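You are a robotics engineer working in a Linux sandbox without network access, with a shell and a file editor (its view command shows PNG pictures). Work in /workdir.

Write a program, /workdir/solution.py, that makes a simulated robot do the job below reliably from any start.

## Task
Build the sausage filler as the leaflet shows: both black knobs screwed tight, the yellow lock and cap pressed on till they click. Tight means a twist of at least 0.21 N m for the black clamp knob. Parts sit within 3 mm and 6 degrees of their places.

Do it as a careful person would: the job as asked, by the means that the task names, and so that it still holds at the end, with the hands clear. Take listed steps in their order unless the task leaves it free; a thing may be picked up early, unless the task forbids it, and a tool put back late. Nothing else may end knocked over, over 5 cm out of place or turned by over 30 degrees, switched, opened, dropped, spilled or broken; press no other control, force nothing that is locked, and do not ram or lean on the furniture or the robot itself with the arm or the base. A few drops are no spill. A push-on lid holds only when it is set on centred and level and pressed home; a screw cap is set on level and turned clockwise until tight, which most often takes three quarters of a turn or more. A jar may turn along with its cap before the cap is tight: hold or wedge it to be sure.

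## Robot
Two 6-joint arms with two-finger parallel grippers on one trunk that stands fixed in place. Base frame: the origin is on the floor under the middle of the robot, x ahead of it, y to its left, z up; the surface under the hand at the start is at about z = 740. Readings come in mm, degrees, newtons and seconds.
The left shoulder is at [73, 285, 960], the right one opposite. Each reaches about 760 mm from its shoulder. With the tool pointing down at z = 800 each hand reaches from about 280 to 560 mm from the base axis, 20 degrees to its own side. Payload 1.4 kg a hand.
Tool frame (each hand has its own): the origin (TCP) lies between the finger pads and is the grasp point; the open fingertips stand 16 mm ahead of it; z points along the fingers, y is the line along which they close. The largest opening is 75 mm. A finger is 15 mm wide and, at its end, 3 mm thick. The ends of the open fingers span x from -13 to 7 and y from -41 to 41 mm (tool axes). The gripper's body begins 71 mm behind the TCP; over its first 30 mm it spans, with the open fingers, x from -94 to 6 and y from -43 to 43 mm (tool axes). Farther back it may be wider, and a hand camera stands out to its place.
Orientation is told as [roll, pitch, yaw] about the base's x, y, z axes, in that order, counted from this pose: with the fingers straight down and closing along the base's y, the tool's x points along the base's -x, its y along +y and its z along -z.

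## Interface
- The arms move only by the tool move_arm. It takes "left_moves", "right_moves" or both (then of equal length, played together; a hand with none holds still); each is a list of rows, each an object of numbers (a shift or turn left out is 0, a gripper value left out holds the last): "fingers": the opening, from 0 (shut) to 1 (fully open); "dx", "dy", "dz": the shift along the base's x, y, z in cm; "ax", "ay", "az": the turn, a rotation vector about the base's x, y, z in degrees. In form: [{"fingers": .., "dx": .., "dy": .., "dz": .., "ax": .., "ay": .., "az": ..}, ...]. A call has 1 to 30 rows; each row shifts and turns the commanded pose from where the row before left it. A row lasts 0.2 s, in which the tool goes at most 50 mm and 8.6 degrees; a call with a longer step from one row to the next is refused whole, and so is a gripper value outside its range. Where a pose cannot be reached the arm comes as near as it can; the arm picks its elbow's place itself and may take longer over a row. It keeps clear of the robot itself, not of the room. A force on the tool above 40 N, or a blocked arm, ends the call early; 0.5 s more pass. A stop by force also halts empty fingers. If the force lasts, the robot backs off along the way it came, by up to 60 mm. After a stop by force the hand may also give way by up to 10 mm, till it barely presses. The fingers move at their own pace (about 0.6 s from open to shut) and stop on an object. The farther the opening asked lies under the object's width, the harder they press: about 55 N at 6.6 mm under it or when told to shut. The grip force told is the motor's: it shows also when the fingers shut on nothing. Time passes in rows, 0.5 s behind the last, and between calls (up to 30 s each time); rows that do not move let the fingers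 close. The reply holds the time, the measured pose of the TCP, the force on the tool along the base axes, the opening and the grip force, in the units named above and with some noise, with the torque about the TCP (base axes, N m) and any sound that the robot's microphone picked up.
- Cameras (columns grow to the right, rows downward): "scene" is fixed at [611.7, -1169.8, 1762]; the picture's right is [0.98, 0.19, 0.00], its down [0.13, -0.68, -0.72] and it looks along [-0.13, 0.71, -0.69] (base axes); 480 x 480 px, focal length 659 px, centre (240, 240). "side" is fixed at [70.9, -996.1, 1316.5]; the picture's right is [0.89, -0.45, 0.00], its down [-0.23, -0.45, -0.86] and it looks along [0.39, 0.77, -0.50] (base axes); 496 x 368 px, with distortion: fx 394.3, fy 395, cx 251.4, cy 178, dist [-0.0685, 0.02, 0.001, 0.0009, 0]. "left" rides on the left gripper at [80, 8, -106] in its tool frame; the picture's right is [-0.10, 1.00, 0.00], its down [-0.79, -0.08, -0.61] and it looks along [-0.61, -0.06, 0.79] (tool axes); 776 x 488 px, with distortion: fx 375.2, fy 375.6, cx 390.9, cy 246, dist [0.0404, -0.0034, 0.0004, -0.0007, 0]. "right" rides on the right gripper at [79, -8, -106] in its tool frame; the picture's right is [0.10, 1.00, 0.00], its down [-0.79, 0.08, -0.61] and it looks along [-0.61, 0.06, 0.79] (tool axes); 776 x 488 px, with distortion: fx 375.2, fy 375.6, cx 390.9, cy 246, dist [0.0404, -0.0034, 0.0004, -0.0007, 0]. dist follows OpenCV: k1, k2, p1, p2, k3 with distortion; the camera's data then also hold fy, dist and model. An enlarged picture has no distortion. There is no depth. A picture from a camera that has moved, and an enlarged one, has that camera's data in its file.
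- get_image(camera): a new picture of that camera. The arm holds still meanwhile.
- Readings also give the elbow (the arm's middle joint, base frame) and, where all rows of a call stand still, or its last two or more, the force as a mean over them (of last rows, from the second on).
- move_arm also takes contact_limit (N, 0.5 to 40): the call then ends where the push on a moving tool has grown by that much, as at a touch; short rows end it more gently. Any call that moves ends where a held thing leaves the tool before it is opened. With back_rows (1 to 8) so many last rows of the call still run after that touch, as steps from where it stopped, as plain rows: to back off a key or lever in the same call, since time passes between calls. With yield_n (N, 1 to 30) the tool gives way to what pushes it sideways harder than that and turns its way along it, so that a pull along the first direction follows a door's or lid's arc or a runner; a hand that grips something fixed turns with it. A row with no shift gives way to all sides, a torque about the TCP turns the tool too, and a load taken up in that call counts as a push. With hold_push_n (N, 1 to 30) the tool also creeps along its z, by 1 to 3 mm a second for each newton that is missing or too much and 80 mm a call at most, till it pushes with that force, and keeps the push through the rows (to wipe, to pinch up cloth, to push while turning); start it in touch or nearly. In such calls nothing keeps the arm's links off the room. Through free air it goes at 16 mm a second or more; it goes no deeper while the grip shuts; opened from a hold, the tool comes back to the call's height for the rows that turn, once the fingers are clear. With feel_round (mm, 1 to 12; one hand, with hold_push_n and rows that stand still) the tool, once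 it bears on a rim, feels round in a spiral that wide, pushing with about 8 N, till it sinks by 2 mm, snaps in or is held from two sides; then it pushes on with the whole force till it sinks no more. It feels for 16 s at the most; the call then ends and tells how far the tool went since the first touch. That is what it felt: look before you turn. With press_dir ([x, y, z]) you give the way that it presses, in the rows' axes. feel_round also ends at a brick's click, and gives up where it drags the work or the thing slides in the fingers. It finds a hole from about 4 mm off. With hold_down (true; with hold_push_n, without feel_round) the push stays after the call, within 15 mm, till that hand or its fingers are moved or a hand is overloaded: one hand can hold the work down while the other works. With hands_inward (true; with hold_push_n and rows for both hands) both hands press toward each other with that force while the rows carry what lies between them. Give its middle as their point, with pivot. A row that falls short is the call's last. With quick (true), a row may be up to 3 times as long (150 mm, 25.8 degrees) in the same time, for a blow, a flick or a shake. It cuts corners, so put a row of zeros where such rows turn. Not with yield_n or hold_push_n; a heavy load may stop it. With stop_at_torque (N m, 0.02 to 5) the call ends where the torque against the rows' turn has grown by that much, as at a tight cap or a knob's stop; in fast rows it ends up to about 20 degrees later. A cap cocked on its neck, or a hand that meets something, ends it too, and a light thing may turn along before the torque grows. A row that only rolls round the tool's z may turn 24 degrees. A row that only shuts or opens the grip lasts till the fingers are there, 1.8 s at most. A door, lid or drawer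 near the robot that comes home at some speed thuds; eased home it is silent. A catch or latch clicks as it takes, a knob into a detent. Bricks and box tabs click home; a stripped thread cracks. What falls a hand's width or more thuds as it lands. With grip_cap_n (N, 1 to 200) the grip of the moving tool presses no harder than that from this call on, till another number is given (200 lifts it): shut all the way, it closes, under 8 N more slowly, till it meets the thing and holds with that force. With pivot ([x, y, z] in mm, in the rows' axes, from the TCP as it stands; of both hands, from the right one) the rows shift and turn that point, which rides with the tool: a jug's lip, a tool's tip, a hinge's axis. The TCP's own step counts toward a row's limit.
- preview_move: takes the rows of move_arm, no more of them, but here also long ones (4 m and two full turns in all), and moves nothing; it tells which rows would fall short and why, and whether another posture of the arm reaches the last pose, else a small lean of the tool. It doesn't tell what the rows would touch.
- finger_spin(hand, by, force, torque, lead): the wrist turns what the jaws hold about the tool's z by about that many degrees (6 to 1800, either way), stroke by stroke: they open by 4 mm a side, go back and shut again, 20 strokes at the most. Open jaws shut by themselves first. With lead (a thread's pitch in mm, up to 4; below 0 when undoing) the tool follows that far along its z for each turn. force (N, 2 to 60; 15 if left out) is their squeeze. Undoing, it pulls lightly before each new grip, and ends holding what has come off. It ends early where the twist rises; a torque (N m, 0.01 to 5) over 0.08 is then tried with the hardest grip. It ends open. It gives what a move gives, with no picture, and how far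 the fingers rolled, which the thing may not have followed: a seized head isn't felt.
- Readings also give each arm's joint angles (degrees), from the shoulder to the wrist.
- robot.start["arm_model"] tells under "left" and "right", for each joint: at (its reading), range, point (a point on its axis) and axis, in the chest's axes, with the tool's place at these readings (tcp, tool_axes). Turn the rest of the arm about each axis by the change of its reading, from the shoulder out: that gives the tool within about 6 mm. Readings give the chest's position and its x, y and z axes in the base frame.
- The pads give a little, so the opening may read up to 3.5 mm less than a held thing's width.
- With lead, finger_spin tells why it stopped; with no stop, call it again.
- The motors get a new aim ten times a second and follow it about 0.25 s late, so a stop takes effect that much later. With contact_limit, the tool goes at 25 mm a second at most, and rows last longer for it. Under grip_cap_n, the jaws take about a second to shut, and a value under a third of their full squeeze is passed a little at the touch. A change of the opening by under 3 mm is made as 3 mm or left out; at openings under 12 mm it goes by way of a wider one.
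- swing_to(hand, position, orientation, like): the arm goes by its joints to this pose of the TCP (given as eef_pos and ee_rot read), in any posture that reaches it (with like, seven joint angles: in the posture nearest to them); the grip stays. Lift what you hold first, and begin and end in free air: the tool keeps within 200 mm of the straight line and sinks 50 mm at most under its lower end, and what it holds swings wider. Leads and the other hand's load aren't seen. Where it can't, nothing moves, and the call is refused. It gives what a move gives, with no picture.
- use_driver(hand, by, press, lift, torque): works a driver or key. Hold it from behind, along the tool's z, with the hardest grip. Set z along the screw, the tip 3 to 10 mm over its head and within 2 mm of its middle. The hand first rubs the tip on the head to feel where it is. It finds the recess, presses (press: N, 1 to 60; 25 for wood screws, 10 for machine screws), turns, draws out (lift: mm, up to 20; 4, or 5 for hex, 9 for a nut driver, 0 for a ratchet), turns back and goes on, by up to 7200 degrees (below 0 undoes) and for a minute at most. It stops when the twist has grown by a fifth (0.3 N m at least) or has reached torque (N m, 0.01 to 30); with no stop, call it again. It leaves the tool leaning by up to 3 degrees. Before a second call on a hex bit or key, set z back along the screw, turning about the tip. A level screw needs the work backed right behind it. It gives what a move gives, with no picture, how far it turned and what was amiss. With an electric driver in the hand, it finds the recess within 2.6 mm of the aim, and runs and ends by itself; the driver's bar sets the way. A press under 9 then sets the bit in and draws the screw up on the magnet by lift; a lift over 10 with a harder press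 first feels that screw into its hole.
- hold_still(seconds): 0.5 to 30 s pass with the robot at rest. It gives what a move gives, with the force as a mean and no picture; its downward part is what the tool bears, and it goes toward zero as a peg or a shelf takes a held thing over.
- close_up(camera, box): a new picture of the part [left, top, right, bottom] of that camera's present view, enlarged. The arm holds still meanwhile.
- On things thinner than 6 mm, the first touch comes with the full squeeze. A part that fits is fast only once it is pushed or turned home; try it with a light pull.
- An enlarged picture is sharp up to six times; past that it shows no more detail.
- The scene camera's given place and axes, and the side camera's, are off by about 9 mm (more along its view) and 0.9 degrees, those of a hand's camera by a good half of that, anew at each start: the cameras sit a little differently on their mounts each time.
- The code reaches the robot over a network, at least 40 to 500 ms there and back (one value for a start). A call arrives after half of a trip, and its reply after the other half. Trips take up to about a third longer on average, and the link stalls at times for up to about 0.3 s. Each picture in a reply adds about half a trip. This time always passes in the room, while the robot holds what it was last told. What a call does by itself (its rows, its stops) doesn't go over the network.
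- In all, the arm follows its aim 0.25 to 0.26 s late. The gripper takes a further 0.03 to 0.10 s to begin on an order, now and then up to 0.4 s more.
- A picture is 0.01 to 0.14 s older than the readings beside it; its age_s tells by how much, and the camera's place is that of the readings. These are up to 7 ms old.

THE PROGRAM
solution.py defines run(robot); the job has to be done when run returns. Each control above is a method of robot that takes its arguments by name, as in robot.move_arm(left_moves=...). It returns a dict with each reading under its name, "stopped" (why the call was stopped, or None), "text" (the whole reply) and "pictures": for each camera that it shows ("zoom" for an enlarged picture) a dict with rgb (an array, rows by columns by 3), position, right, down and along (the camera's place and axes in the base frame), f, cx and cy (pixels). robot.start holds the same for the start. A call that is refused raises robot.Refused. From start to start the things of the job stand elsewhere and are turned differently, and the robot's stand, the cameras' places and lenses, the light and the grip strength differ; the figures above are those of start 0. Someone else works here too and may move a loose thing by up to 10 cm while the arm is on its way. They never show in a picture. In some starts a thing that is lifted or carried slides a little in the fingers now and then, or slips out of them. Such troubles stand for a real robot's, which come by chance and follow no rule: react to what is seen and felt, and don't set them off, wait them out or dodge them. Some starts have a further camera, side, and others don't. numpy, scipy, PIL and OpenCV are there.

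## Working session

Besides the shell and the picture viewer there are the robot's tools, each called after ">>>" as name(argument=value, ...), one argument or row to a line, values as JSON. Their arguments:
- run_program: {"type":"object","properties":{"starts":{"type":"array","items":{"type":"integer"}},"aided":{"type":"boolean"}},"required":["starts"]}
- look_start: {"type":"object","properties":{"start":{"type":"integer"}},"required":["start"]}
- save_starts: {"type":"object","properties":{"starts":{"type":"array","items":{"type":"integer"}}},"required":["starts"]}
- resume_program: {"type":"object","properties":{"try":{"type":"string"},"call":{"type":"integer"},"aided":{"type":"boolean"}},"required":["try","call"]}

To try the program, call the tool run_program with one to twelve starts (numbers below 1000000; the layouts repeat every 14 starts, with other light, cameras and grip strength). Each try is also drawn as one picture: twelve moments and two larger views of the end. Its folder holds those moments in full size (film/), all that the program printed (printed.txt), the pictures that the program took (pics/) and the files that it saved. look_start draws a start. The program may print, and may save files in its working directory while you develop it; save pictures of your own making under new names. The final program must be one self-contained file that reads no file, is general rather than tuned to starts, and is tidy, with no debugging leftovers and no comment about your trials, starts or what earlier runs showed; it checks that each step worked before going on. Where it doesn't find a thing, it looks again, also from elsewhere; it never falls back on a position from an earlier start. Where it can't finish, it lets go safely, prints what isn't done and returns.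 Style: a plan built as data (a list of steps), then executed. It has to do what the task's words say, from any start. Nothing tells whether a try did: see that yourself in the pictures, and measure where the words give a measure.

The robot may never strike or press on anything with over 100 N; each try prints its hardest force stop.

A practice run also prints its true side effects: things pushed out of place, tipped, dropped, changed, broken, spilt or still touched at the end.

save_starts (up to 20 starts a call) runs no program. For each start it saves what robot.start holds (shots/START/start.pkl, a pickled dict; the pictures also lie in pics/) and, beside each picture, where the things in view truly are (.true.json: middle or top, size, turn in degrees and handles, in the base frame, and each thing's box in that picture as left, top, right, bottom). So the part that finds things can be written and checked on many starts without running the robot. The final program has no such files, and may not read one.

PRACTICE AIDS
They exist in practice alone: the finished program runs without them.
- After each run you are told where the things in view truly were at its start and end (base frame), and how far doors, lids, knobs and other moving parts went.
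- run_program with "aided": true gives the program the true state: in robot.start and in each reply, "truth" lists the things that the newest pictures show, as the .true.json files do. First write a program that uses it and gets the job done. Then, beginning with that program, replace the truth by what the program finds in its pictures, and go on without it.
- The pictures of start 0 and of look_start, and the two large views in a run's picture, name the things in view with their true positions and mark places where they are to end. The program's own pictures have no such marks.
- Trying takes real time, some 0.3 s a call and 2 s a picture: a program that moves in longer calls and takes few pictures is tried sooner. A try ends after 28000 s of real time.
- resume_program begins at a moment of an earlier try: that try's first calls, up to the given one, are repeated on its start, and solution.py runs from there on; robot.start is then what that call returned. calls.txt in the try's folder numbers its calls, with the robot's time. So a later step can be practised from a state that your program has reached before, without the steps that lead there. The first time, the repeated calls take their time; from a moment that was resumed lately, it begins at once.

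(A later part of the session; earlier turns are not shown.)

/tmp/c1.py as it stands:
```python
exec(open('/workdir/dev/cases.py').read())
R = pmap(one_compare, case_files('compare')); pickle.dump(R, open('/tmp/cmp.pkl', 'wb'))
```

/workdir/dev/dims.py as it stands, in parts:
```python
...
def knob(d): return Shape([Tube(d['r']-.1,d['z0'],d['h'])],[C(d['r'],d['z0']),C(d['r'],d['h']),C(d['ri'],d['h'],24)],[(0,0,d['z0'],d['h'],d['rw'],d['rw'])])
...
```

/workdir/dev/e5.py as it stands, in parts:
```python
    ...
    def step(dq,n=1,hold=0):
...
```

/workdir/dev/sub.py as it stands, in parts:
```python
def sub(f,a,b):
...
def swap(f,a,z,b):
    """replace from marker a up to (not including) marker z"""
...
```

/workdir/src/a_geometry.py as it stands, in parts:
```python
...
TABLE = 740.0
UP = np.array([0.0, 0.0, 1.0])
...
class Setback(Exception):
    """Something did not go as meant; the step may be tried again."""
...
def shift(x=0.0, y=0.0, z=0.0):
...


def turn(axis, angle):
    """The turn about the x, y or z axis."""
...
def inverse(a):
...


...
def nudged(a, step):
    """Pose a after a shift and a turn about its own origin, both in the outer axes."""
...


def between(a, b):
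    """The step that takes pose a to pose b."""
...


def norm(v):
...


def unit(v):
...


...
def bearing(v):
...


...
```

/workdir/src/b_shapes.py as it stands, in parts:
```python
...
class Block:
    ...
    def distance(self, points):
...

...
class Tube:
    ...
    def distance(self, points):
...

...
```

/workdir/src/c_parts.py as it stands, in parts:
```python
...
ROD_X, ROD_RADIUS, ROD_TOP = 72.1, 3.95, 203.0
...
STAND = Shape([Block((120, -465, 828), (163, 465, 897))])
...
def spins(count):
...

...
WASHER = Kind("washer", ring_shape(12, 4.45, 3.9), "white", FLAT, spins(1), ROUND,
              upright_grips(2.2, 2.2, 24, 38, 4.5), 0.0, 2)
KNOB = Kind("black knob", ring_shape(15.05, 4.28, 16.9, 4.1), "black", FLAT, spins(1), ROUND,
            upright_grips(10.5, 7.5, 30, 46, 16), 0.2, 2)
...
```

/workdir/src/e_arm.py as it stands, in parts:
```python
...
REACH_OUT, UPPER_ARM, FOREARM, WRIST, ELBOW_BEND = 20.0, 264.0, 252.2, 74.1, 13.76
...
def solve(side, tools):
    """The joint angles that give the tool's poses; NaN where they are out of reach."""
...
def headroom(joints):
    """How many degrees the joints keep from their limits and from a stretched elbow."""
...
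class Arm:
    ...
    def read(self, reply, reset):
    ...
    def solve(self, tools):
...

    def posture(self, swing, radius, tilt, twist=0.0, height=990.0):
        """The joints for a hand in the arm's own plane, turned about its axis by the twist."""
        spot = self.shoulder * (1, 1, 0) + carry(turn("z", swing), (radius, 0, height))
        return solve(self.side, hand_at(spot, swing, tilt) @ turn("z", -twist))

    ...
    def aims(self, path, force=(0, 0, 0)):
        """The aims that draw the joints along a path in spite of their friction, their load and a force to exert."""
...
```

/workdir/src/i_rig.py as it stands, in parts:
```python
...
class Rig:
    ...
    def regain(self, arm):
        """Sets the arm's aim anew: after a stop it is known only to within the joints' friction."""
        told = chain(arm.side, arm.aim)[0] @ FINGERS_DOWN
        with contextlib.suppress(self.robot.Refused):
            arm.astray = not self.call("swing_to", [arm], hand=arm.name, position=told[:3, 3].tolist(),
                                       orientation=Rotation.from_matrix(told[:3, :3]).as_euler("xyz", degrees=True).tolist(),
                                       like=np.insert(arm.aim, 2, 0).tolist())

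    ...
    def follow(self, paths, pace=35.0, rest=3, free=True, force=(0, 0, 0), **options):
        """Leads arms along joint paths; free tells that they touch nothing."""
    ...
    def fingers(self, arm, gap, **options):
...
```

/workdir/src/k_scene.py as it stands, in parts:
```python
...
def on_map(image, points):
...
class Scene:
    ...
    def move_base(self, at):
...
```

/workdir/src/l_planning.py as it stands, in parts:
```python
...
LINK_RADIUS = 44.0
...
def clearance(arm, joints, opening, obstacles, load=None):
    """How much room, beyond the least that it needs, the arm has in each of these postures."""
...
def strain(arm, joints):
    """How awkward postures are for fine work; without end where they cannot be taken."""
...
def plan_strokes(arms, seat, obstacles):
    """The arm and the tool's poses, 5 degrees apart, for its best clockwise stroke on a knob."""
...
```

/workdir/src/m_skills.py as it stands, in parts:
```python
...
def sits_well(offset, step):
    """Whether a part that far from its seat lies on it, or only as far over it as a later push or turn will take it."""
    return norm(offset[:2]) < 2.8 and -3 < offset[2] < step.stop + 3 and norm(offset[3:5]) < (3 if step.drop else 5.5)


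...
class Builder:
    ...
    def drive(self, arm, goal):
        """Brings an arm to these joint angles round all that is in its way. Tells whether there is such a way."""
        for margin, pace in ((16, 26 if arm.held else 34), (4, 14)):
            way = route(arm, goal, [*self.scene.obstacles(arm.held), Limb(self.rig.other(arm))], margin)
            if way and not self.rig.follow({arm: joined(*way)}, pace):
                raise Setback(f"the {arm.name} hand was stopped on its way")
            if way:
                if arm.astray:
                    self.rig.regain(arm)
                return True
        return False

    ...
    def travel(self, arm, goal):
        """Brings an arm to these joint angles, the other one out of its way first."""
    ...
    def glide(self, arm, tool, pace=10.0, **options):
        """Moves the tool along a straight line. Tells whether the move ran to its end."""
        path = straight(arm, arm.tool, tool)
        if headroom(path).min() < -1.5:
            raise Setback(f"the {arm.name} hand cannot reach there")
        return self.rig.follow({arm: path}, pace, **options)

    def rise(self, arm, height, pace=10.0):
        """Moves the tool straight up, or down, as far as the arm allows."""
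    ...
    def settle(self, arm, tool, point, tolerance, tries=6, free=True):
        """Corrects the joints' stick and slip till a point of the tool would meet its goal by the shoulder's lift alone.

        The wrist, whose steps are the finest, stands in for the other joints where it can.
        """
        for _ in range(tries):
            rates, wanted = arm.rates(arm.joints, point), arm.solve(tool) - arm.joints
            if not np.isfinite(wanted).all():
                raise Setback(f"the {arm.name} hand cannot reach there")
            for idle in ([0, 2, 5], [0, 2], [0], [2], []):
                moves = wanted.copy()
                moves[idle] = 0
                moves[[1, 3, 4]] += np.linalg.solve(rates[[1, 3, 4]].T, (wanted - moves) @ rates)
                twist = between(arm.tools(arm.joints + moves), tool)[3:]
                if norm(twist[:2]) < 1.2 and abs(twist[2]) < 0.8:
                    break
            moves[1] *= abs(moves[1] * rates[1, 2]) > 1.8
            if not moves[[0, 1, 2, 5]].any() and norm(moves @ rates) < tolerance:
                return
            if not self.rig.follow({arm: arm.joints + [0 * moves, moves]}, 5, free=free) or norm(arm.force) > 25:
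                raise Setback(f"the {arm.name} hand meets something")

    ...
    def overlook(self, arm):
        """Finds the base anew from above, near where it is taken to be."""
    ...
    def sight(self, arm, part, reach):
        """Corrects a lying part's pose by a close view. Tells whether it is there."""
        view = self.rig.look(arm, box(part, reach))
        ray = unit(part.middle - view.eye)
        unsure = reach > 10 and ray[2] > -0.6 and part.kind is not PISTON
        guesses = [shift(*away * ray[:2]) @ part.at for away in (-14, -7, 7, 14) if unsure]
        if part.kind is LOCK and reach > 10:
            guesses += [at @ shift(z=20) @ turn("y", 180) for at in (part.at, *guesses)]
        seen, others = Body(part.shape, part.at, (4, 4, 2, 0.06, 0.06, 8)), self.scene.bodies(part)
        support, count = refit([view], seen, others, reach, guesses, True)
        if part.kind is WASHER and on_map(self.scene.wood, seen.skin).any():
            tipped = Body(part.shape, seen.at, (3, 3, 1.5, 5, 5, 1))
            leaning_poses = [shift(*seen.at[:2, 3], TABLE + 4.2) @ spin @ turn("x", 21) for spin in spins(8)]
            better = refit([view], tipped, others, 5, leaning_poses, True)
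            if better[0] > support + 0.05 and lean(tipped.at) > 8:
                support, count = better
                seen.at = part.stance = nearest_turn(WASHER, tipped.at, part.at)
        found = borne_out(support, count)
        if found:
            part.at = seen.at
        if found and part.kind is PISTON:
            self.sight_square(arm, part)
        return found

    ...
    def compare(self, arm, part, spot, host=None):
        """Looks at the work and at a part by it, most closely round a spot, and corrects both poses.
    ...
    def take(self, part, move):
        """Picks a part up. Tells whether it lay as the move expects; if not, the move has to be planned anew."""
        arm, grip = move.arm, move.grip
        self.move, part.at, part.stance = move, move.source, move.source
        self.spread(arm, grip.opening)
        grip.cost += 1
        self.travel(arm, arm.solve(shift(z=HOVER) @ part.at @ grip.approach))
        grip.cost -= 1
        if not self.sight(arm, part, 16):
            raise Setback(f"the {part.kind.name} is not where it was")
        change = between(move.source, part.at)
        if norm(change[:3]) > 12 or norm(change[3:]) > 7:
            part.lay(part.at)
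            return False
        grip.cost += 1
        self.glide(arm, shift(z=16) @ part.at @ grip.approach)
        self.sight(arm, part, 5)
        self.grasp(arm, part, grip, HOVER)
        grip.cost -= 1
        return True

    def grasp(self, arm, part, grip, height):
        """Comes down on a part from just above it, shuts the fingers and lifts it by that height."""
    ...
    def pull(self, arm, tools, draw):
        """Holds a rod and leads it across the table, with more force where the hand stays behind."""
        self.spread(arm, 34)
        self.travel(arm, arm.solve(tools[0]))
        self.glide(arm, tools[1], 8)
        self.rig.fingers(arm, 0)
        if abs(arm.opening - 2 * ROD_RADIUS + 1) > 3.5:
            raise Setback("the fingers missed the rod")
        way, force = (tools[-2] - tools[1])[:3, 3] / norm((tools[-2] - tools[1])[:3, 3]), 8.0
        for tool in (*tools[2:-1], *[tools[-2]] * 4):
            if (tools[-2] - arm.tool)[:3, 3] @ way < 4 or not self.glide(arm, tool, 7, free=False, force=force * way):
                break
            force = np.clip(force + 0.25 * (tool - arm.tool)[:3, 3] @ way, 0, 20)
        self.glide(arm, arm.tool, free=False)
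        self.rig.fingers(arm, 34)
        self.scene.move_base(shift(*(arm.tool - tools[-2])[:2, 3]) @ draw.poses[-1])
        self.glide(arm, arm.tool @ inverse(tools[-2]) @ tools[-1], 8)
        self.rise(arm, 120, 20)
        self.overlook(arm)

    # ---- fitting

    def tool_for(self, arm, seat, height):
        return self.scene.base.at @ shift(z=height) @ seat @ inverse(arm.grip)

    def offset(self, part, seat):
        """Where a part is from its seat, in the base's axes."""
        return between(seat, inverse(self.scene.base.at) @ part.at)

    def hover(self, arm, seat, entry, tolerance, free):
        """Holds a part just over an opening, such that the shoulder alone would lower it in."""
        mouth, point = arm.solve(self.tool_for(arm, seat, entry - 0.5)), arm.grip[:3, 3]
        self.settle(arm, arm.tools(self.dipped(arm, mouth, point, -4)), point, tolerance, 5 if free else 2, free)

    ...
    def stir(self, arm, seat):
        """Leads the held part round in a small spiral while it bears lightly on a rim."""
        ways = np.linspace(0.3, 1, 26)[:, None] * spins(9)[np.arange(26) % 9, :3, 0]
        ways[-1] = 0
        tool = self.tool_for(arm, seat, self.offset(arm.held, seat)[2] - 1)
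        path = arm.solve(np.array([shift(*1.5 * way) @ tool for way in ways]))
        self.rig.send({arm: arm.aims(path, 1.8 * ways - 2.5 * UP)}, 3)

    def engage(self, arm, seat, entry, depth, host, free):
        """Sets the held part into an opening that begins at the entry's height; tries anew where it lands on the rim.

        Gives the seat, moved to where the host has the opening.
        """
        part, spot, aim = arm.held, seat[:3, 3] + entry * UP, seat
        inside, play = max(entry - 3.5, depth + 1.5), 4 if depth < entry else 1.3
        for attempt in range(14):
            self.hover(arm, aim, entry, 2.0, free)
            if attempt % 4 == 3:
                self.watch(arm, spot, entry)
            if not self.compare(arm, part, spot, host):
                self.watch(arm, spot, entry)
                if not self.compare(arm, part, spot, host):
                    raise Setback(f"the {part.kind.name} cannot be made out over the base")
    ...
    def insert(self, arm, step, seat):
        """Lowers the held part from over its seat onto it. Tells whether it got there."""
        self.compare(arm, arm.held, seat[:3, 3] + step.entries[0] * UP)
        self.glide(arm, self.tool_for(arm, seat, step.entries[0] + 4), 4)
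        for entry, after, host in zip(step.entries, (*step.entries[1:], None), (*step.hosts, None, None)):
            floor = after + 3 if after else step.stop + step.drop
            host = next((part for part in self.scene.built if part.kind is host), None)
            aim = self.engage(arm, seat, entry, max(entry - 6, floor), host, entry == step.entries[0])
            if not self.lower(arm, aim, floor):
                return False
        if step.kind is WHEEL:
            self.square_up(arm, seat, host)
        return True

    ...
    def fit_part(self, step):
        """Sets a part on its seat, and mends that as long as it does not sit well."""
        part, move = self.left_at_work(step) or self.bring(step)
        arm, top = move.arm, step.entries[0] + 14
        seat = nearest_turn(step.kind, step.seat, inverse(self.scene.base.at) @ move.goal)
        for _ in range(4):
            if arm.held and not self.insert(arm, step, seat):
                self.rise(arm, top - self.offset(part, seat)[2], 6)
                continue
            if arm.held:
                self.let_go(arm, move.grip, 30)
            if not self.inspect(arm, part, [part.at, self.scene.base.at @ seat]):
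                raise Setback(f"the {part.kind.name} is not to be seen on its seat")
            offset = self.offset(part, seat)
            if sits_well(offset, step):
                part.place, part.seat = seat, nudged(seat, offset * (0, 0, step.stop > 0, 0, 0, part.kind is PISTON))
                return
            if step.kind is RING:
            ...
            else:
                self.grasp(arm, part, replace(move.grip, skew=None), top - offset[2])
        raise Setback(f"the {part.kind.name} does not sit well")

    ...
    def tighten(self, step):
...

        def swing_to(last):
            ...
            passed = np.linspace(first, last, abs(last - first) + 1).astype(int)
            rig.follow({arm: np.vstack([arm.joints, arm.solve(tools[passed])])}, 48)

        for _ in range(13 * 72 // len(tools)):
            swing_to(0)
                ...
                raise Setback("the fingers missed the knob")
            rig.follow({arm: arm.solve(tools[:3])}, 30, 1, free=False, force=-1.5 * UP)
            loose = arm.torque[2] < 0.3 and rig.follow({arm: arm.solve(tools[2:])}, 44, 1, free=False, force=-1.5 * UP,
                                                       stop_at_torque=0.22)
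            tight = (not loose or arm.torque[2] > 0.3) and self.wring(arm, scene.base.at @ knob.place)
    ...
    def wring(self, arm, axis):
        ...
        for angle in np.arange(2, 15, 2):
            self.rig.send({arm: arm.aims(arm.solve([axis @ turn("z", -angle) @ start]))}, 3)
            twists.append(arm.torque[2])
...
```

```bash
cd /workdir && cat src/l_planning.py
```

```text
# ---------------------------------------------------------------- keeping clear

LINK_RADIUS = 44.0
HAND_MARGINS = np.r_[np.tile(np.interp(FINGER_POINTS[:, 2], (-60, -5), (6, 1)), 2), np.full(len(HOUSING_POINTS), 7.0)]
TABLE_MARGINS = np.r_[np.tile(np.interp(FINGER_POINTS[:, 2], (-50, 0), (4, -2.5)), 2), np.zeros(len(HOUSING_POINTS))]


def link_points(arm, joints):
    """Points on the axes of the upper arm, the forearm, the wrist and its motor."""
    places = carry(arm.root, chain(arm.side, joints)[1])
    shares = [np.linspace(0, 1, count + 1)[1:, None] for count in (8, 8, 3, 3)]
    links = [places[..., k:k + 1, :] * (1 - share) + places[..., k + 1:k + 2, :] * share for k, share in enumerate(shares)]
    return np.concatenate(links, -2)[..., 3:, :]


class Limb:
    """An arm and its load, standing still, as a thing to keep clear of."""

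    def __init__(self, arm, rise=0.0):
        self.links = link_points(arm, arm.joints) + rise * UP
        bodies = [Body(HOUSING, arm.tool), *arm.hand()[:2], *filter(None, [arm.held])]
        self.bodies = [Body(body.shape, shift(z=rise) @ body.at) for body in bodies]

    def gaps(self, points):
        gaps = np.min([body.gaps(points, 105.0) for body in self.bodies], 0)
        near = ((points > self.links.min(0) - 120) & (points < self.links.max(0) + 120)).all(1)
        away = np.linalg.norm(points[near, None] - self.links, axis=2).min(1) - LINK_RADIUS
        gaps[near] = np.minimum(gaps[near], away)
        return gaps - 28


def clearance(arm, joints, opening, obstacles, load=None):
    """How much room, beyond the least that it needs, the arm has in each of these postures."""
    joints = np.atleast_2d(joints)
    own = hand_skin(opening) if load is None else np.vstack([hand_skin(opening), load])
    tools, links = arm.tools(joints), link_points(arm, joints)
    points = np.concatenate([own @ tools[:, :3, :3].transpose(0, 2, 1) + tools[:, None, :3, 3], links], 1)
    rest = np.r_[np.zeros(len(own) - len(HAND_MARGINS)), np.full(links.shape[1], LINK_RADIUS + 5)]
    gaps = np.min([thing.gaps(points.reshape(-1, 3)) for thing in (Body(STAND, np.eye(4)), *obstacles)], 0)
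    return np.minimum(gaps.reshape(len(joints), -1) - np.r_[HAND_MARGINS, rest],
                      points[..., 2] - TABLE - np.r_[TABLE_MARGINS, rest]).min(1)


def strain(arm, joints):
    """How awkward postures are for fine work; without end where they cannot be taken."""
    room, joints = headroom(joints), np.nan_to_num(joints)
    tools, places = chain(arm.side, joints)
    radius = np.linalg.norm((tools[..., :3, 3] - arm.shoulder)[..., :2], axis=-1)
    cost = (5 / np.maximum(room, 1) + ((joints[..., 4] - 90) / 45) ** 2 + (joints[..., 5] / 110) ** 2
            + (radius / 520) ** 4 + (210 / np.maximum(radius, 1)) ** 4)
    clear = STAND.distance(places[..., 2:, :]).min(-1) > LINK_RADIUS + 12
    return np.where((room > 2.5) & clear, cost, np.inf)


def straight(arm, start, goal, step=6.0):
    """The joints along a straight line between two poses of the tool."""
    move = between(start, goal)
    count = int(max(norm(move[:3]) / step, norm(move[3:]) / 3)) + 2
    return arm.solve(np.array([nudged(start, share * move) for share in np.linspace(0, 1, count)]))


def route(arm, goal, obstacles, margin=16.0):
    """Postures through which the arm gets to the goal with room to spare; None if there is no way."""
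    load = None if arm.held is None else carry(arm.grip, arm.held.shape.skin[:350])
    ends = np.array([arm.joints, goal])
    end_tools, end_room = arm.tools(ends), clearance(arm, ends, arm.opening, obstacles, load)

    def passable(a, b):
        joints = np.linspace(a, b, int(np.abs(b - a).max() / 1.5) + 2)
        for some in (joints[::6], joints):
            away = np.linalg.norm(arm.tools(some)[:, None, :3, 3] - end_tools[:, :3, 3], axis=2)
            need = np.minimum(margin, (end_room - 3 + 0.1 * away).min(1))
            if (clearance(arm, some, arm.opening, obstacles, load) < need).any():
                return False
        return True

    if passable(*ends):
        return list(ends)
    nodes = [*ends]
    for tool, joints in zip(end_tools, ends):
        for rise, back, tilt in itertools.product((45, 100, 170, 240), (0, 70, 150), (0, 14)):
            own = turn("z", -arm.side * joints[0])[:3, :3]
            nodes.append(arm.solve(nudged(tool, np.r_[own @ (-back, 0, rise), own @ (0, -tilt, 0)])))
        nodes += [arm.solve(nudged(tool, step)) for step in CHANCE.normal((0, 0, 50, 0, 0, 0), (55, 55, 45, 10, 10, 15), (30, 6))]
    for _ in range(40):
        swing = -arm.side * CHANCE.uniform(ends[:, 0].min() - 12, ends[:, 0].max() + 12)
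        nodes.append(arm.posture(swing, *CHANCE.uniform((230, 0, 0, 880), (560, 45, 0, 1120))))
        nodes[-1][5] = CHANCE.uniform(*np.sort(ends[:, 5]))
    nodes = np.array(nodes[2:])[np.isfinite(strain(arm, np.array(nodes[2:])))]
    nodes = np.vstack([ends, nodes[clearance(arm, nodes, arm.opening, obstacles, load) > 0.6 * margin]])
    costs = np.linalg.norm((nodes[:, None] - nodes) * (1, 1, 0.8, 0.7, 0.7, 0.5), axis=2) + 15
    checked = {(0, 1)}
    costs[0, 1] = costs[1, 0] = np.inf
    for _ in range(250):
        before, way = dijkstra(costs, indices=1, return_predecessors=True)[1], [0]
        while before[way[-1]] >= 0:
            way.append(before[way[-1]])
        if len(way) == 1:
            return None
        for a, b in zip(way, way[1:]):
            if (a, b) not in checked and not passable(nodes[a], nodes[b]):
                costs[a, b] = costs[b, a] = np.inf
                break
            checked.add((a, b))
        else:
            return list(nodes[way])
    return None


def framed(cameras, points):
    """The share of the points that a hand's camera, at each of these poses, has in its picture beside the shut fingers."""
    local = (points - cameras[:, None, :3, 3]) @ cameras[:, :3, :3]
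    across, down = np.moveaxis(local[..., :2] / np.maximum(local[..., 2:], 1), -1, 0)
    return ((np.abs(across) < 0.95) & (np.abs(down) < 0.58) & (np.abs(across) > 0.8 * down + 0.15)).mean(1)


def watch_posts(watcher, arm, scene, spot, sink):
    """New postures, best first, from which the watcher's camera sees the arm's work at a spot and leaves it room."""
    choices = vantages(watcher, spot, (190, 560), (0, 65), 12000, ((-0.6, -0.35), (0.6, 0.25)))
    cameras, work = watcher.tools(choices) @ watcher.mount, np.vstack([thing.skin for thing in (scene.base, *scene.built)])
    marks = [work[np.argsort(np.linalg.norm(work - spot, axis=1))[:400:10]]] + ([arm.held.skin[:40]] if arm.held else [])
    rays, own = cameras[:, :3, 3] - spot, unit((arm.tool @ arm.mount)[:2, 3] - spot[:2])
    away, novelty = np.linalg.norm(rays, axis=1), np.linalg.norm((cameras - watcher.tool @ watcher.mount)[:, :3, 3], axis=1)
    costs = (away / 250 + (rays[:, :2] @ own) ** 2 / (rays[:, :2] ** 2).sum(1) + ((rays[:, 2] / away - 0.55) / 0.3) ** 2
             + 0.15 * strain(watcher, choices) + 2 * np.exp(-(novelty / 90) ** 2)
             - 2 * framed(cameras, work[::len(work) // 60]) - 5 * framed(cameras, around(spot, np.array([35, 35, 20]))))
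    limbs = [Limb(arm, rise) for rise in (-sink, 0, 30)]
    things = [scene.base, *scene.parts]
    posts = []
    for some in np.array_split(np.argsort(costs), len(costs) // 60 + 1):
        if len(posts) < 25 and len(some):
            for k in some[clearance(watcher, choices[some], 0, [*scene.obstacles(), *limbs]) > 22][:15]:
                hidden = [np.any([body.hides(spot + rays[k], points) for body in (*limbs[1].bodies, *things)], 0).mean()
                          for points in marks]
                posts.append((costs[k] + 3 * sum(hidden), k))
    return [choices[k] for _, k in sorted(posts)]


# ---------------------------------------------------------------- choosing how to hold a part

HOVER = 40.0


@dataclass
class Move:
    """How a part goes from one place to another: both poses are those on which the grip lies."""
    arm: Arm
    grip: Grip
    shape: Shape
    source: np.ndarray
    goal: np.ndarray
    cost: float


def freed(grip):
    """The fingers' gap that lets go of a part."""
    return min(grip.width + 12, grip.opening, WIDEST)


def hold_costs(arm, holds, poses, rise):
    """The strain of each of the tool's poses on a part for each of the part's poses, there and lifted."""
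    tools = poses[None] @ np.array(holds)[:, None]
    return (strain(arm, arm.solve(tools)) + strain(arm, arm.solve(shift(z=rise) @ tools))) / 2


def has_room(arm, tool, opening, rise, obstacles):
    """Whether the hand can come straight down to this pose."""
    joints = arm.solve(np.array([shift(z=z) @ tool for z in spaced(0, rise, 14)]))
    return all(clearance(arm, some, opening, obstacles).min() > 0 for some in (joints[:1], joints[1:]))


def hemmed_in(tool, opening, obstacles):
    """Whether the hand could not rise from this pose straight up into free air."""
    points = (carry(tool, hand_skin(opening)[::3]) + np.outer(range(60, 241, 30), UP)[:, None]).reshape(-1, 3)
    return min(thing.gaps(points).min() for thing in obstacles) < 8


def can_take(arm, grip, part, source, obstacles):
    """Whether the hand has room to come down on a part and to shut, and the part to turn square in it."""
    tool, others = source @ grip.approach, [thing for thing in obstacles if thing is not part]
    if not has_room(arm, tool, grip.opening, HOVER, [part, *others]) or not has_room(arm, tool, grip.width, 1, others):
        return False
    turned = carry(tool @ inverse(grip.tool), part.shape.skin)
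    return grip.skew is None or all(thing.gaps(turned).min() > min(4, thing.gaps(part.skin).min() - 1) for thing in others)


def takers(arms, part, obstacles):
    """The arms and grips that can take a part among the obstacles, easiest first, each with its cost."""
    grips, sources = part.kind.grips, part.at @ part.kind.symmetry
    options = [(arm, grip, grip.cost + costs) for arm in arms
               for grip, costs in zip(grips, hold_costs(arm, [grip.approach for grip in grips], sources, HOVER))]
    for arm, grip, costs in sorted(options, key=lambda option: option[2].min()):
        for k in np.argsort(costs)[:np.isfinite(costs).sum()]:
            if can_take(arm, grip, part, sources[k], obstacles):
                yield arm, grip, costs[k]
                break


def plan_move(arms, part, goal, rise, obstacles, later, rough=False, effort=400):
    """The easiest way for one arm to take a part among the obstacles and to set it down among the later ones."""
    kind = part.kind
    grips = [grip for grip in kind.grips if rough or not grip.rough]
    sources, goals = part.at @ kind.symmetry, goal @ kind.symmetry
    options = []
    for arm in arms:
        taking = hold_costs(arm, [grip.approach for grip in grips], sources, HOVER)
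        setting = 1.5 * hold_costs(arm, [grip.tool for grip in grips], goals, rise)
        options += [(grip.cost + a.min() + b.min(), arm, grip, a, b) for grip, a, b in zip(grips, taking, setting)]
    best, checks = None, itertools.count()

    def easiest(poses, costs, fits):
        return next(((poses[k], costs[k]) for k in np.argsort(costs)[:np.isfinite(costs).sum()]
                     if next(checks) < effort and fits(poses[k])), (None, np.inf))

    for least, arm, grip, taking, setting in sorted(options, key=lambda option: option[0]):
        if least >= (best.cost if best else np.inf):
            break
        source, first = easiest(sources, taking, lambda at: can_take(arm, grip, part, at, obstacles))
        if source is not None:
            first += 2 * hemmed_in(source @ grip.approach, grip.opening, obstacles)
            target, second = easiest(goals, setting, lambda at: all(
                has_room(arm, at @ grip.tool, gap, height, later) for gap, height in ((freed(grip), rise), (grip.width, 1))))
            if grip.cost + first + second < (best.cost if best else np.inf):
                best = Move(arm, grip, part.shape, source, target, grip.cost + first + second)
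    return best


def in_the_way(move, rise, parts):
    """Those of the parts that leave no room for a move, and the cells of the table that it needs."""
    arm, grip, taken = move.arm, move.grip, Body(move.shape, move.source)
    needed = [footprint(Body(shape, tool), 30) for tool in (move.source @ grip.approach, move.goal @ grip.tool)
              for shape in (HOUSING, BLADE)]
    return [part for part in parts if not can_take(arm, grip, taken, move.source, [part])
            or not has_room(arm, move.goal @ grip.tool, freed(grip), rise, [part])], np.any(needed, 0)


@dataclass
class Stage:
    """The filler as it stands before a step, the pose at which the step's part is let go, and the room over it."""
    filler: list
    seat: np.ndarray
    rise: float


def staged(step, base):
    before = itertools.takewhile(lambda other: other is not step, PLAN)
    built = [Body(other.kind.shape, base @ other.seat) for other in before if other.action == "fit_part"]
    return Stage([Body(BASE, base), *built], base @ shift(z=step.release) @ step.seat, step.entries[0] + 14)


def last_fitting(kind):
    return [step for step in PLAN if step.action == "fit_part" and step.kind is kind][-1]


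class Padded:
    """A body with a margin round it."""

    def __init__(self, body, margin):
        self.body, self.margin = body, margin

    def gaps(self, points):
        return self.body.gaps(points) - self.margin


def crowded(arms, scene, parts, base, margin):
    """Those of the parts that no hand could take when their turn comes, with the filler being built there."""
    fixed, found = scene.obstacles(scene.base, *scene.parts), []
    for part in parts:
        filler = [Padded(body, margin) for body in staged(last_fitting(part.kind), base).filler]
        if not any(takers(arms, part, [*fixed, *filler])) and any(takers(arms, part, fixed)):
            found.append(part)
    return found


def parking_places(scene, part, taken, count=900):
    """Poses at which a part would lie free on the table, outside the cells that are taken."""
    for body in scene.bodies(part):
        taken = taken | footprint(body, 8 + 0.15 * (body.skin[:, 2].max() - TABLE))
    room = np.minimum(scene.room, distance_map(~taken))
    outline = carry(part.kind.lying, part.shape.skin[:80])
    spots = GROUND[(room > 30) & (GROUND[..., 0] > 240) & (GROUND[..., 0] < 660) & (np.abs(GROUND[..., 1]) < 600)]
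    places = [shift(*spot) @ turn("z", CHANCE.uniform(0, 360)) for spot in CHANCE.permutation(spots)[:count]]
    places = [(on_map(room, carry(place, outline)).min(), place @ part.kind.lying) for place in places]
    return [(25 / free, place) for free, place in places if free > 18]


def plan_parking(arms, scene, part, taken, obstacles, stage):
    """A way to lay a part on a free spot from where it can be brought to its seat, or at least be taken again."""
    kind, later = part.kind, scene.obstacles(part)
    then = [*scene.obstacles(part, scene.base, *scene.built), *stage.filler]
    holds = {arm: [] for arm in arms}
    for arm, grip, cost in itertools.islice(takers(arms, part, obstacles), 24):
        holds[arm].append((grip.tool, cost))
    fine = [grip for grip in kind.grips if not grip.rough and grip.skew is None]
    seating = {arm: np.minimum(hold_costs(arm, [grip.tool for grip in fine], stage.seat @ kind.symmetry, stage.rise).min(1), 20)
               + [grip.cost for grip in fine] for arm in arms}
    choices = []
    for cost, place in parking_places(scene, part, taken)[:250 * any(holds.values())]:
        poses = place @ kind.symmetry[::len(kind.symmetry) // 8 + 1]
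        there = min((hold_costs(arm, tools, poses, HOVER).min(1) + costs).min()
                    for arm in arms if holds[arm] for tools, costs in [zip(*holds[arm])])
        if np.isfinite(there):
            onward = min((hold_costs(arm, [grip.tool for grip in fine], poses, HOVER).min(1) + seating[arm]).min() for arm in arms)
            choices.append((cost + there + onward + norm((place - part.at)[:3, 3]) / 400, Part(kind, place)))
    choices = [parked for cost, parked in sorted(choices, key=lambda choice: choice[0])[:12] if np.isfinite(cost)]
    tests = [lambda parked: plan_move(arms, parked, stage.seat, stage.rise, then, then, effort=120),
             lambda parked: any(takers(arms, parked, then))]
    moves = (test(parked) and plan_move(arms, part, parked.at, HOVER, obstacles, later, True)
             for test in tests for parked in choices)
    return next(filter(None, moves), None)


# ---------------------------------------------------------------- choosing how to press and to turn

def press_poses(top, tilts=(8, 14, 20, 27, 35)):
    """The poses at which the shut fingertips stand on a point."""
    return np.array([pinch(top, heading, tilt, 0.3) for heading in range(0, 360, 10) for tilt in tilts])


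def press_costs(arm, tools):
    """The strain of pressing down from these poses; it grows with the load on the soft wrist."""
    joints = arm.solve(tools)
    bend = np.linalg.norm(arm.give(np.nan_to_num(joints), -UP, (0, 0, 16))[..., 3:], axis=-1)
    return strain(arm, joints) + strain(arm, arm.solve(shift(z=15) @ tools)) / 2 + (bend / 0.2) ** 2


def plan_press(arms, top, obstacles, gap=0):
    """The arm and the tool's pose for pressing down on a point, or on both sides of it."""
    tools = press_poses(top)
    options = [(cost, arm, tool) for arm in arms for cost, tool in zip(press_costs(arm, tools), tools) if np.isfinite(cost)]
    for _, arm, tool in sorted(options, key=lambda option: option[0]):
        if has_room(arm, tool, gap, 15, obstacles):
            return arm, tool
    raise Setback("no hand has the room to press")


def plan_strokes(arms, seat, obstacles):
    """The arm and the tool's poses, 5 degrees apart, for its best clockwise stroke on a knob."""
    best = (8, None, None)
    for arm, grip in itertools.product(arms, [grip for grip in KNOB.grips if not grip.rough]):
        outward = shift(*seat[:3, 3]) @ turn("z", bearing(seat[:3, 3] - arm.shoulder))
        tools = np.array([outward @ turn("z", angle) @ grip.tool for angle in range(100, -101, -5)])
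        joints = arm.solve(tools)
        fine = (headroom(joints) > 5) & np.isfinite(strain(arm, joints))
        if fine.any():
            fine[fine] = clearance(arm, joints[fine], grip.opening, obstacles) > 1
        for first, last in np.flatnonzero(np.diff(np.r_[0, fine, 0])).reshape(-1, 2):
            best = max(best, (last - first - 4 * grip.cost, arm, tools[first:last]), key=lambda option: option[0])
    if best[1] is None:
        raise Setback("no hand can turn the knob")
    return best[1:]


# ---------------------------------------------------------------- choosing where the base goes

PLATE = np.vstack([np.c_[spaced(-95, 95, 12), np.full(17, y)] for y in (-70, -5, 60)]
                  + [np.c_[np.full(12, x), spaced(-70, 60, 12)] for x in (-95, 95)])
SWAY = 95.0


def placed(states, points):
    """Points of the base on the table for states (x, y, yaw) of the base."""
    return np.asarray(points, float) @ turns(2, states[..., 2])[..., :2, :2].swapaxes(-1, -2) + states[..., None, :2]


def state_pose(states):
    poses = np.zeros(states.shape[:-1] + (4, 4))
    poses[..., :3, :3], poses[..., :2, 3], poses[..., 2:, 3] = turns(2, states[..., 2]), states[..., :2], (TABLE, 1)
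    return poses


def drawn(states, rods, pulls, steps=12):
    """The states that the base passes when one of its rods is drawn straight across the table."""
    passed = []
    for _ in range(steps):
        lever = rods[:, None] * ROD_X * turns(2, states[:, 2])[:, :2, 0]
        across = lever[:, ::-1] * (-1, 1)
        spin = (across * pulls).sum(1) / steps / (SWAY ** 2 + ROD_X ** 2)
        states = states + np.c_[pulls / steps - spin[:, None] * across, np.degrees(spin)]
        passed.append(states)
    return np.array(passed)


@dataclass
class Need:
    """Ways to do an awkward step: the tool's poses on the base, low and lifted, the fingers' gaps and the costs."""
    tools: np.ndarray
    gaps: np.ndarray
    costs: np.ndarray
    filler: list


def bench_needs():
    needs = []
    for step in PLAN:
        if step.action == "press":
            stage, top = staged(last_fitting(step.kind), np.eye(4)), carry(step.seat, (0, 0, step.kind.shape.high[2] + 2))
            ways = [(tool, 0, 15, 0) for tool in press_poses(top, (14,))]
        elif step.kind in (NOZZLE, LOCK, BRIDGE):
            stage = staged(step, np.eye(4))
            ways = [(stage.seat @ spin @ grip.tool, freed(grip), stage.rise, grip.cost)
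                    for grip in step.kind.grips for spin in step.kind.symmetry if not grip.rough and grip.skew is None]
        else:
            continue
        ways = [([tool, shift(z=rise) @ tool], gap, cost) for tool, gap, rise, cost in ways
                if all((body.distance(carry(tool, hand_skin(gap))) > HAND_MARGINS).all() for body in stage.filler)]
        needs.append(Need(*map(np.array, zip(*ways[::len(ways) // 20 + 1])), stage.filler))
    return needs


def unmet(arms, needs, base, obstacles, margin):
    """How many of the needs find no hand that has room for them with the base at this pose."""
    def met(need):
        things = [*(Padded(thing, margin) for thing in (Body(STAND, np.eye(4)), *obstacles)),
                  *(Body(body.shape, base @ body.at) for body in need.filler)]
        return any(np.isfinite(strain(arm, joints)).all() and clearance(arm, joints, gap, things).min() > 0
                   for arm in arms for joints, gap in zip(arm.solve(base @ need.tools), need.gaps))

    return sum(not met(need) for need in needs)


def bench_costs(arms, needs, states):
    """How awkward the work is with the base in these states."""
    cells, back = np.unique(np.round(states / (8, 8, 4)) * (8, 8, 4), axis=0, return_inverse=True)
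    costs = np.full((len(needs), len(cells)), 20.0)
    for arm, (cost, need) in itertools.product(arms, zip(costs, needs)):
        near = np.flatnonzero(np.linalg.norm(cells[:, :2] - arm.shoulder[:2], axis=1) < 540)
        for some in np.array_split(near, len(near) // 200 + 1):
            joints = arm.solve(state_pose(cells[some])[:, None, None] @ need.tools)
            awkward = strain(arm, joints) + np.maximum(9 - headroom(joints), 0)
            cost[some] = np.minimum(cost[some], (awkward.mean(2) + need.costs).min(1))
    return costs.sum(0)[back.ravel()] + (np.maximum(340 - states[:, 0], 0) / 20) ** 2


def carrying_costs(arms, parts):
    """Gives a function that tells, for a pose of the base, how awkward it is to bring the parts to their seats."""
    grips = {part: [grip for grip in part.kind.grips if not grip.rough] for part in parts}
    taking = {(arm, part): hold_costs(arm, [grip.approach for grip in grips[part]], part.at @ part.kind.symmetry, HOVER).min(1)
              + [grip.cost for grip in grips[part]] for arm in arms for part in parts}

    def cost(part, base):
        stage, holds = staged(last_fitting(part.kind), base), [grip.tool for grip in grips[part]]
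        seats = stage.seat @ part.kind.symmetry[::len(part.kind.symmetry) // 12 + 1]
        direct = min((taking[arm, part] + 1.5 * hold_costs(arm, holds, seats, stage.rise).min(1)).min() for arm in arms)
        return min(direct, 7 + part.shape.reach / 8)

    return lambda base: sum(cost(part, base) for part in parts) / 2


@dataclass
class Draw:
    """One pull on a rod: the poses that the base passes, where it is to end up, and the parts and cells in its way."""
    rod: int
    poses: np.ndarray
    goal: np.ndarray
    in_the_way: list
    swept: np.ndarray


def plan_draws(arms, scene, needs, count=2400):
    """The first pulls of the best ways to draw the base to a better place in one or two pulls, best first."""
    start, fixed = np.r_[scene.base.at[:2, 3], bearing(scene.base.at[:, 0])], scene.obstacles(scene.base, *scene.parts)
    rooms = [scene.room, *(distance_map(~footprint(part, 0)) for part in scene.loose)]
    spare = [min(14, on_map(room, placed(start, PLATE)).min() - 2) for room in rooms]
    stuck = crowded(arms, scene, scene.loose, scene.base.at, 0)
    hard = np.array([True, *(part in stuck for part in scene.loose)])

    carrying = carrying_costs(arms, scene.loose)

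    def flaws(base, margin):
        return 20 * (unmet(arms, needs, base, fixed, margin) + len(crowded(arms, scene, stuck, base, margin)))

    def rate(ways):
        states, costs, stages = np.tile(start, (len(ways), 1)), np.zeros(len(ways)), []
        for rods, pulls in zip(ways[:, :, 0].T, ways[:, :, 1:].swapaxes(0, 1)):
            hitch, length = states[:, :2] + rods[:, None] * ROD_X * turns(2, states[:, 2])[:, :2, 0], np.hypot(*pulls.T)
            radii = np.linalg.norm(np.array([hitch, hitch + pulls]) - [[[arm.shoulder[:2]]] for arm in arms], axis=3)
            fine = (np.abs(radii - 500) < 180).all(1).any(0) & (np.abs(length - 150) < 130) & ((hitch + pulls)[:, 0] > 300)
            costs += np.where(length > 0, np.where(fine, 3 + length / 200, np.inf), 0)
            stages.append(drawn(states, rods, pulls))
            states = stages[-1][-1]
        passed = np.vstack(stages)
        plates = placed(passed[1::2], PLATE)
        touched = np.array([on_map(room, plates).min((0, 2)) < least for room, least in zip(rooms, spare)])
        fine = np.isfinite(costs) & ~touched[hard].any(0)
        costs[fine] += bench_costs(arms, needs, states[fine]) + touched[:, fine].sum(0)
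        order = np.flatnonzero(fine)[np.argsort(costs[fine])]
        firsts = np.unique(np.c_[ways[order, 0, 0], np.round(states[order] / (25, 25, 12))], axis=0, return_index=True)[1]
        return order[np.sort(firsts)], costs, passed, touched[1:]

    ways = np.dstack([CHANCE.choice((-1, 1), (count, 2)), CHANCE.normal((-50, 0), 80, (count, 2, 2))])
    ways[::2, 1, 1:] = 0
    for spread in (30, 15, 8):
        best = ways[rate(ways)[0][:120]]
        ways = np.vstack([best, *(best + CHANCE.normal(0, (0, spread, spread), best.shape) * (best != 0) for _ in range(12))])
    order, costs, passed, touched = rate(ways)
    idle = bench_costs(arms, needs, start[None])[0] + carrying(scene.base.at) + flaws(scene.base.at, 0)
    queue = sorted((costs[k] + carrying(state_pose(passed[-1, k])), False, k) for k in order[:70])
    while queue and queue[0][0] < idle:
        cost, checked, k = heapq.heappop(queue)
        goal = state_pose(passed[-1, k])
        if not checked:
            heapq.heappush(queue, (cost + flaws(goal, 10), True, k))
            continue
        swept = np.zeros(CELLS[::-1], np.uint8)
        for plate in (placed(start, PLATE), *placed(passed[:, k], PLATE)):
            cv2.fillConvexPoly(swept, cv2.convexHull(np.rint((plate - CORNER) / CELL).astype(np.int32)), 1)
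        yield Draw(ways[k, 0, 0], state_pose(np.vstack([start, passed[2:12:3, k]])), goal,
                   list(itertools.compress(scene.loose, touched[:, k])), morph(swept, cv2.MORPH_DILATE, 15))


def plan_hitch(arms, draw, obstacles):
    """The arm and the tool's poses for a draw: before the rod, on it, at the pull's end, and clear again."""
    options = []
    rods = [carry(at, (draw.rod * ROD_X, 0, 0)) for at in draw.poses]
    for arm, skew, tilt, height in itertools.product(arms, range(-60, 61, 15), (56, 64), (85, 100, 115)):
        tools = [hand_at(rod + height * UP, bearing(rod - arm.shoulder) + skew, tilt) @ shift(z=-7) for rod in rods]
        away = [shift(*-42 * tool[:2, 2] / norm(tool[:2, 2])) @ tool for tool in (tools[0], tools[-1])]
        tools = np.array([away[0], *tools, away[1]])
        options.append((strain(arm, arm.solve(tools)).mean() + (height - 85) / 40, arm, tools))
    for cost, arm, tools in sorted(options, key=lambda option: option[0]):
        checks = zip(arm.solve(tools), [draw.poses[0], *draw.poses, draw.poses[-1]])
        if np.isfinite(cost) and all(clearance(arm, joints, 30, [*obstacles, Body(BASE, at)])[0] > 0 for joints, at in checks):
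            return arm, tools
    return None
```

```bash
cd /workdir && cat dev/sub.py && cat > /tmp/fix1.py <<'EOF'
exec(open('/workdir/dev/sub.py').read())
S = '/workdir/src/m_skills.py'; P = '/workdir/src/l_planning.py'; A = '/workdir/src/e_arm.py'
sub(S, """                if arm.astray:
                    self.rig.regain(arm)
                return True""", """                self.rig.regain(arm)
                return True""")
sub('/workdir/src/i_rig.py', '''"""Sets the arm's aim anew: after a stop it is known only to within the joints' friction."""''',
    '''"""Sets the arm's aim anew: it drifts near the joints' limits, and after a stop it is known only roughly."""''')
sub(P, """    cost = (5 / np.maximum(room, 1) + ((joints[..., 4] - 90) / 45) ** 2 + (joints[..., 5] / 110) ** 2
            + (radius / 520) ** 4 + (210 / np.maximum(radius, 1)) ** 4)
    clear = STAND.distance(places[..., 2:, :]).min(-1) > LINK_RADIUS + 12
    return np.where((room > 2.5) & clear, cost, np.inf)""",
"""    bend = np.maximum(joints[..., 2] - ELBOW_BEND, 1)
    cost = (5 / np.maximum(room, 1) + ((joints[..., 4] - 90) / 45) ** 2 + (joints[..., 5] / 110) ** 2
            + (30 / bend) ** 4 + (radius / 520) ** 4 + (210 / np.maximum(radius, 1)) ** 4)
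    clear = STAND.distance(places[..., 2:, :]).min(-1) > LINK_RADIUS + 12
    return np.where((room > 2.5) & (bend > 16) & clear, cost, np.inf)""")
swap(P, "def plan_strokes", "# ---------------------------------------------------------------- choosing where the base goes", '''def plan_strokes(arms, seat, obstacles):
    """The arm and the tool's poses, 5 degrees apart, for a long and easy clockwise stroke on a knob."""
    options = []
    for arm, grip in itertools.product(arms, [grip for grip in KNOB.grips if not grip.rough]):
        outward = shift(*seat[:3, 3]) @ turn("z", bearing(seat[:3, 3] - arm.shoulder))
        tools = np.array([outward @ turn("z", angle) @ grip.tool for angle in range(100, -101, -5)])
        joints = arm.solve(tools)
        costs = np.where(headroom(joints) > 5, strain(arm, joints), np.inf)
        costs[clearance(arm, np.nan_to_num(joints), grip.opening, obstacles) < 1] = np.inf
        options += [(costs[first:last].max() + grip.cost + 60 / (last - first - 3), arm, tools[first:last])
                    for first, last in itertools.combinations(range(len(tools) + 1), 2) if last - first > 8]
    cost, arm, tools = min(options, key=lambda option: option[0])
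    if np.isinf(cost):
        raise Setback("no hand can turn the knob")
    return arm, tools


''')
sub(A, """    def posture(self, swing""", '''    def reach(self, tools):
        """The joint angles for poses that the tool has to take."""
        joints = self.solve(tools)
        if headroom(joints).min() < -1.5:
            raise Setback(f"the {self.name} hand cannot reach there")
        return joints

    def posture(self, swing''')
sub(P, """def straight(arm, start, goal, step=6.0):
    \"\"\"The joints along a straight line between two poses of the tool.\"\"\"
    move = between(start, goal)
    count = int(max(norm(move[:3]) / step, norm(move[3:]) / 3)) + 2
    return arm.solve(np.array([nudged(start, share * move) for share in np.linspace(0, 1, count)]))""",
"""def straight(start, goal):
    \"\"\"Poses along the straight line between two.\"\"\"
    move = between(start, goal)
    count = int(max(norm(move[:3]) / 6, norm(move[3:]) / 3)) + 2
    return np.array([nudged(start, share * move) for share in np.linspace(0, 1, count)])""")
sub(S, """        path = straight(arm, arm.tool, tool)
        if headroom(path).min() < -1.5:
            raise Setback(f"the {arm.name} hand cannot reach there")
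        return self.rig.follow({arm: path}, pace, **options)""", """        return self.rig.follow({arm: arm.reach(straight(arm.tool, tool))}, pace, **options)""")
sub(S, """arm.solve(tool) - arm.joints
            if not np.isfinite(wanted).all():
                raise Setback(f"the {arm.name} hand cannot reach there")
""", """arm.reach(tool) - arm.joints
""")
s = open(S).read()
s = s.replace("self.travel(arm, arm.solve(", "self.travel(arm, arm.reach(")
open(S, 'w').write(s)
sub(S, "mouth, point = arm.solve(", "mouth, point = arm.reach(")
sub(S, "path = arm.solve(np.array([shift(*1.5 * way)", "path = arm.reach(np.array([shift(*1.5 * way)")
sub(S, "arm.solve(tools[passed])", "arm.reach(tools[passed])")
sub(S, "{arm: arm.solve(tools[:3])}", "{arm: arm.reach(tools[:3])}")
sub(S, """rig.follow({arm: arm.solve(tools[2:])}, 44, 1, free=False, force=-1.5 * UP,
""", """rig.follow({arm: arm.reach(tools[2:-3])}, 44, 1, free=False, force=-1.5 * UP,
""")
sub(S, "range(13 * 72 // len(tools))", "range(13 * 72 // (len(tools) - 3))")
sub(S, "arm.aims(arm.solve([axis @", "arm.aims(arm.reach([axis @")
# lock threshold
sub(S, "inside, play = max(entry - 3.5, depth + 1.5), 4 if depth < entry else 1.3", "inside, play = (depth + 2.8, 4) if depth < entry else (depth + 1.5, 1.3)")
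# mend
sub(S, "return norm(offset[:2]) < 2.8 and", "return norm(offset[:2]) < 5 and")
sub(S, '''        """Lowers the held part from over its seat onto it. Tells whether it got there."""
        self.compare(arm, arm.held, seat[:3, 3] + step.entries[0] * UP)
        self.glide(arm, self.tool_for(arm, seat, step.entries[0] + 4), 4)
''', '''        """Lowers the held part onto its seat through the openings that it has yet to pass. Tells whether it got there."""
        def before(entry):
            return self.offset(arm.held, seat)[2] > entry - 3.5

        if before(step.entries[0]):
            self.compare(arm, arm.held, seat[:3, 3] + step.entries[0] * UP)
            self.glide(arm, self.tool_for(arm, seat, step.entries[0] + 4), 4)
''')
sub(S, "aim = self.engage(arm, seat, entry, max(entry - 6, floor), host, entry == step.entries[0])\n",
       "aim = self.engage(arm, seat, entry, max(entry - 6, floor), host, entry == step.entries[0]) if before(entry) else seat\n")
sub(S, """                self.grasp(arm, part, replace(move.grip, skew=None), top - offset[2])""",
"""                wedged = norm(offset[:2]) < 5 and offset[2] < step.entries[0] - 10
                self.grasp(arm, part, replace(move.grip, skew=None), 6 if wedged else top - offset[2])""")
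# washers
sub(S, "if part.kind is WASHER and on_map(self.scene.wood, seen.skin).any():", "if part.kind is WASHER and support < 0.8:")
sub(S, """[shift(*seen.at[:2, 3], TABLE + 4.2) @ spin @ turn("x", 21) for spin in spins(8)]""",
       """[shift(*at[:2, 3], TABLE + 4.2) @ spin @ turn("x", 21) for at in (seen.at, part.at) for spin in spins(8)]""")
# pull
sub(P, "skew, tilt) @ shift(z=-7) for rod", "skew, tilt) @ shift(z=6) for rod")
sub(P, "shift(*-42 * tool[:2, 2]", "shift(*-55 * tool[:2, 2]")
swap(S, "        way, force = (tools[-2] - tools[1])", "    # ---- fitting", '''        way, force, reached = unit((tools[-2] - tools[1])[:3, 3]), 8.0, arm.tool
        for tool in (*tools[2:-1], *[tools[-2]] * 4):
            if (tools[-2] - arm.tool)[:3, 3] @ way < 4 or not self.glide(arm, tool, 7, free=False, force=force * way):
                break
            force, reached = np.clip(force + 0.25 * (tool - arm.tool)[:3, 3] @ way, 0, 20), arm.tool
        self.glide(arm, arm.tool, free=False)
        holds_rod = arm.opening > ROD_RADIUS
        self.rig.fingers(arm, 34)
        gaps = [((arm.tool if holds_rod else reached) - tool)[:2, 3] for tool in tools[1:-1]]
        self.scene.move_base(min(((norm(gap), shift(*gap) @ at) for gap, at in zip(gaps, draw.poses)), key=lambda item: item[0])[1])
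        if holds_rod:
            self.glide(arm, arm.tool @ inverse(tools[-2]) @ tools[-1], 8)
        self.rise(arm, 120, 20)
        self.overlook(arm)

''')
EOF
python3 /tmp/fix1.py; grep -n "straight(" src/*.py dev/*.py | head; grep -n "arm.solve(" src/m_skills.py; ps aux | grep c1.py | wc -l
```

```text
def sub(f,a,b):
    f='/workdir/'+f; s=open(f).read(); assert s.count(a)==1,(f,s.count(a),a); open(f,'w').write(s.replace(a,b))
def swap(f,a,z,b):
    """replace from marker a up to (not including) marker z"""
    f='/workdir/'+f; s=open(f).read(); assert s.count(a)==1,(f,s.count(a),a); i=s.index(a); j=len(s) if z is None else s.index(z,i+1); open(f,'w').write(s[:i]+b+s[j:])
src/l_planning.py:57:def straight(arm, start, goal, step=6.0):
src/m_skills.py:156:        path = straight(arm, arm.tool, tool)
163:        path = arm.solve(np.array([shift(z=z) @ arm.tool for z in np.linspace(0, height, int(abs(height) / 5) + 2)]))
173:            rates, wanted = arm.rates(arm.joints, point), arm.solve(tool) - arm.joints
345:        self.travel(arm, arm.solve(shift(z=HOVER) @ part.at @ grip.approach))
384:        self.travel(arm, arm.solve(shift(z=HOVER) @ move.goal @ hold))
478:        self.travel(arm, arm.solve(tools[0]))
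506:        mouth, point = arm.solve(self.tool_for(arm, seat, entry - 0.5)), arm.grip[:3, 3]
523:            joints = arm.solve(np.array(tools))
537:        path = arm.solve(np.array([shift(*1.5 * way) @ tool for way in ways]))
615:        self.travel(arm, arm.solve(shift(z=30) @ move.goal @ move.grip.tool))
628:        self.travel(arm, arm.solve(shift(z=step.entries[0] + 14 - step.release) @ move.goal @ inverse(arm.grip)))
682:        self.travel(arm, arm.solve(shift(z=height) @ tool))
715:            rig.follow({arm: np.vstack([arm.joints, arm.solve(tools[passed])])}, 48)
723:            rig.follow({arm: arm.solve(tools[:3])}, 30, 1, free=False, force=-1.5 * UP)
724:            loose = arm.torque[2] < 0.3 and rig.follow({arm: arm.solve(tools[2:])}, 44, 1, free=False, force=-1.5 * UP,
740:            self.rig.send({arm: arm.aims(arm.solve([axis @ turn("z", -angle) @ start]))}, 3)
4Traceback (most recent call last):
  File "/tmp/fix1.py", line 3, in <module>
    sub(S, """                if arm.astray:
    ~~~^^^^^^^^^^^^^^^^^^^^^^^^^^^^^^^^^^^^^
                        self.rig.regain(arm)
                        ^^^^^^^^^^^^^^^^^^^^
                    return True""", """                self.rig.regain(arm)
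                    ^^^^^^^^^^^^^^^^^^^^^^^^^^^^^^^^^^^^^^^^^^^^^^^^^^^^^^^
                    return True""")
                    ^^^^^^^^^^^^^^^
  File "<string>", line 2, in sub
FileNotFoundError: [Errno 2] No such file or directory: '/workdir//workdir/src/m_skills.py'
```

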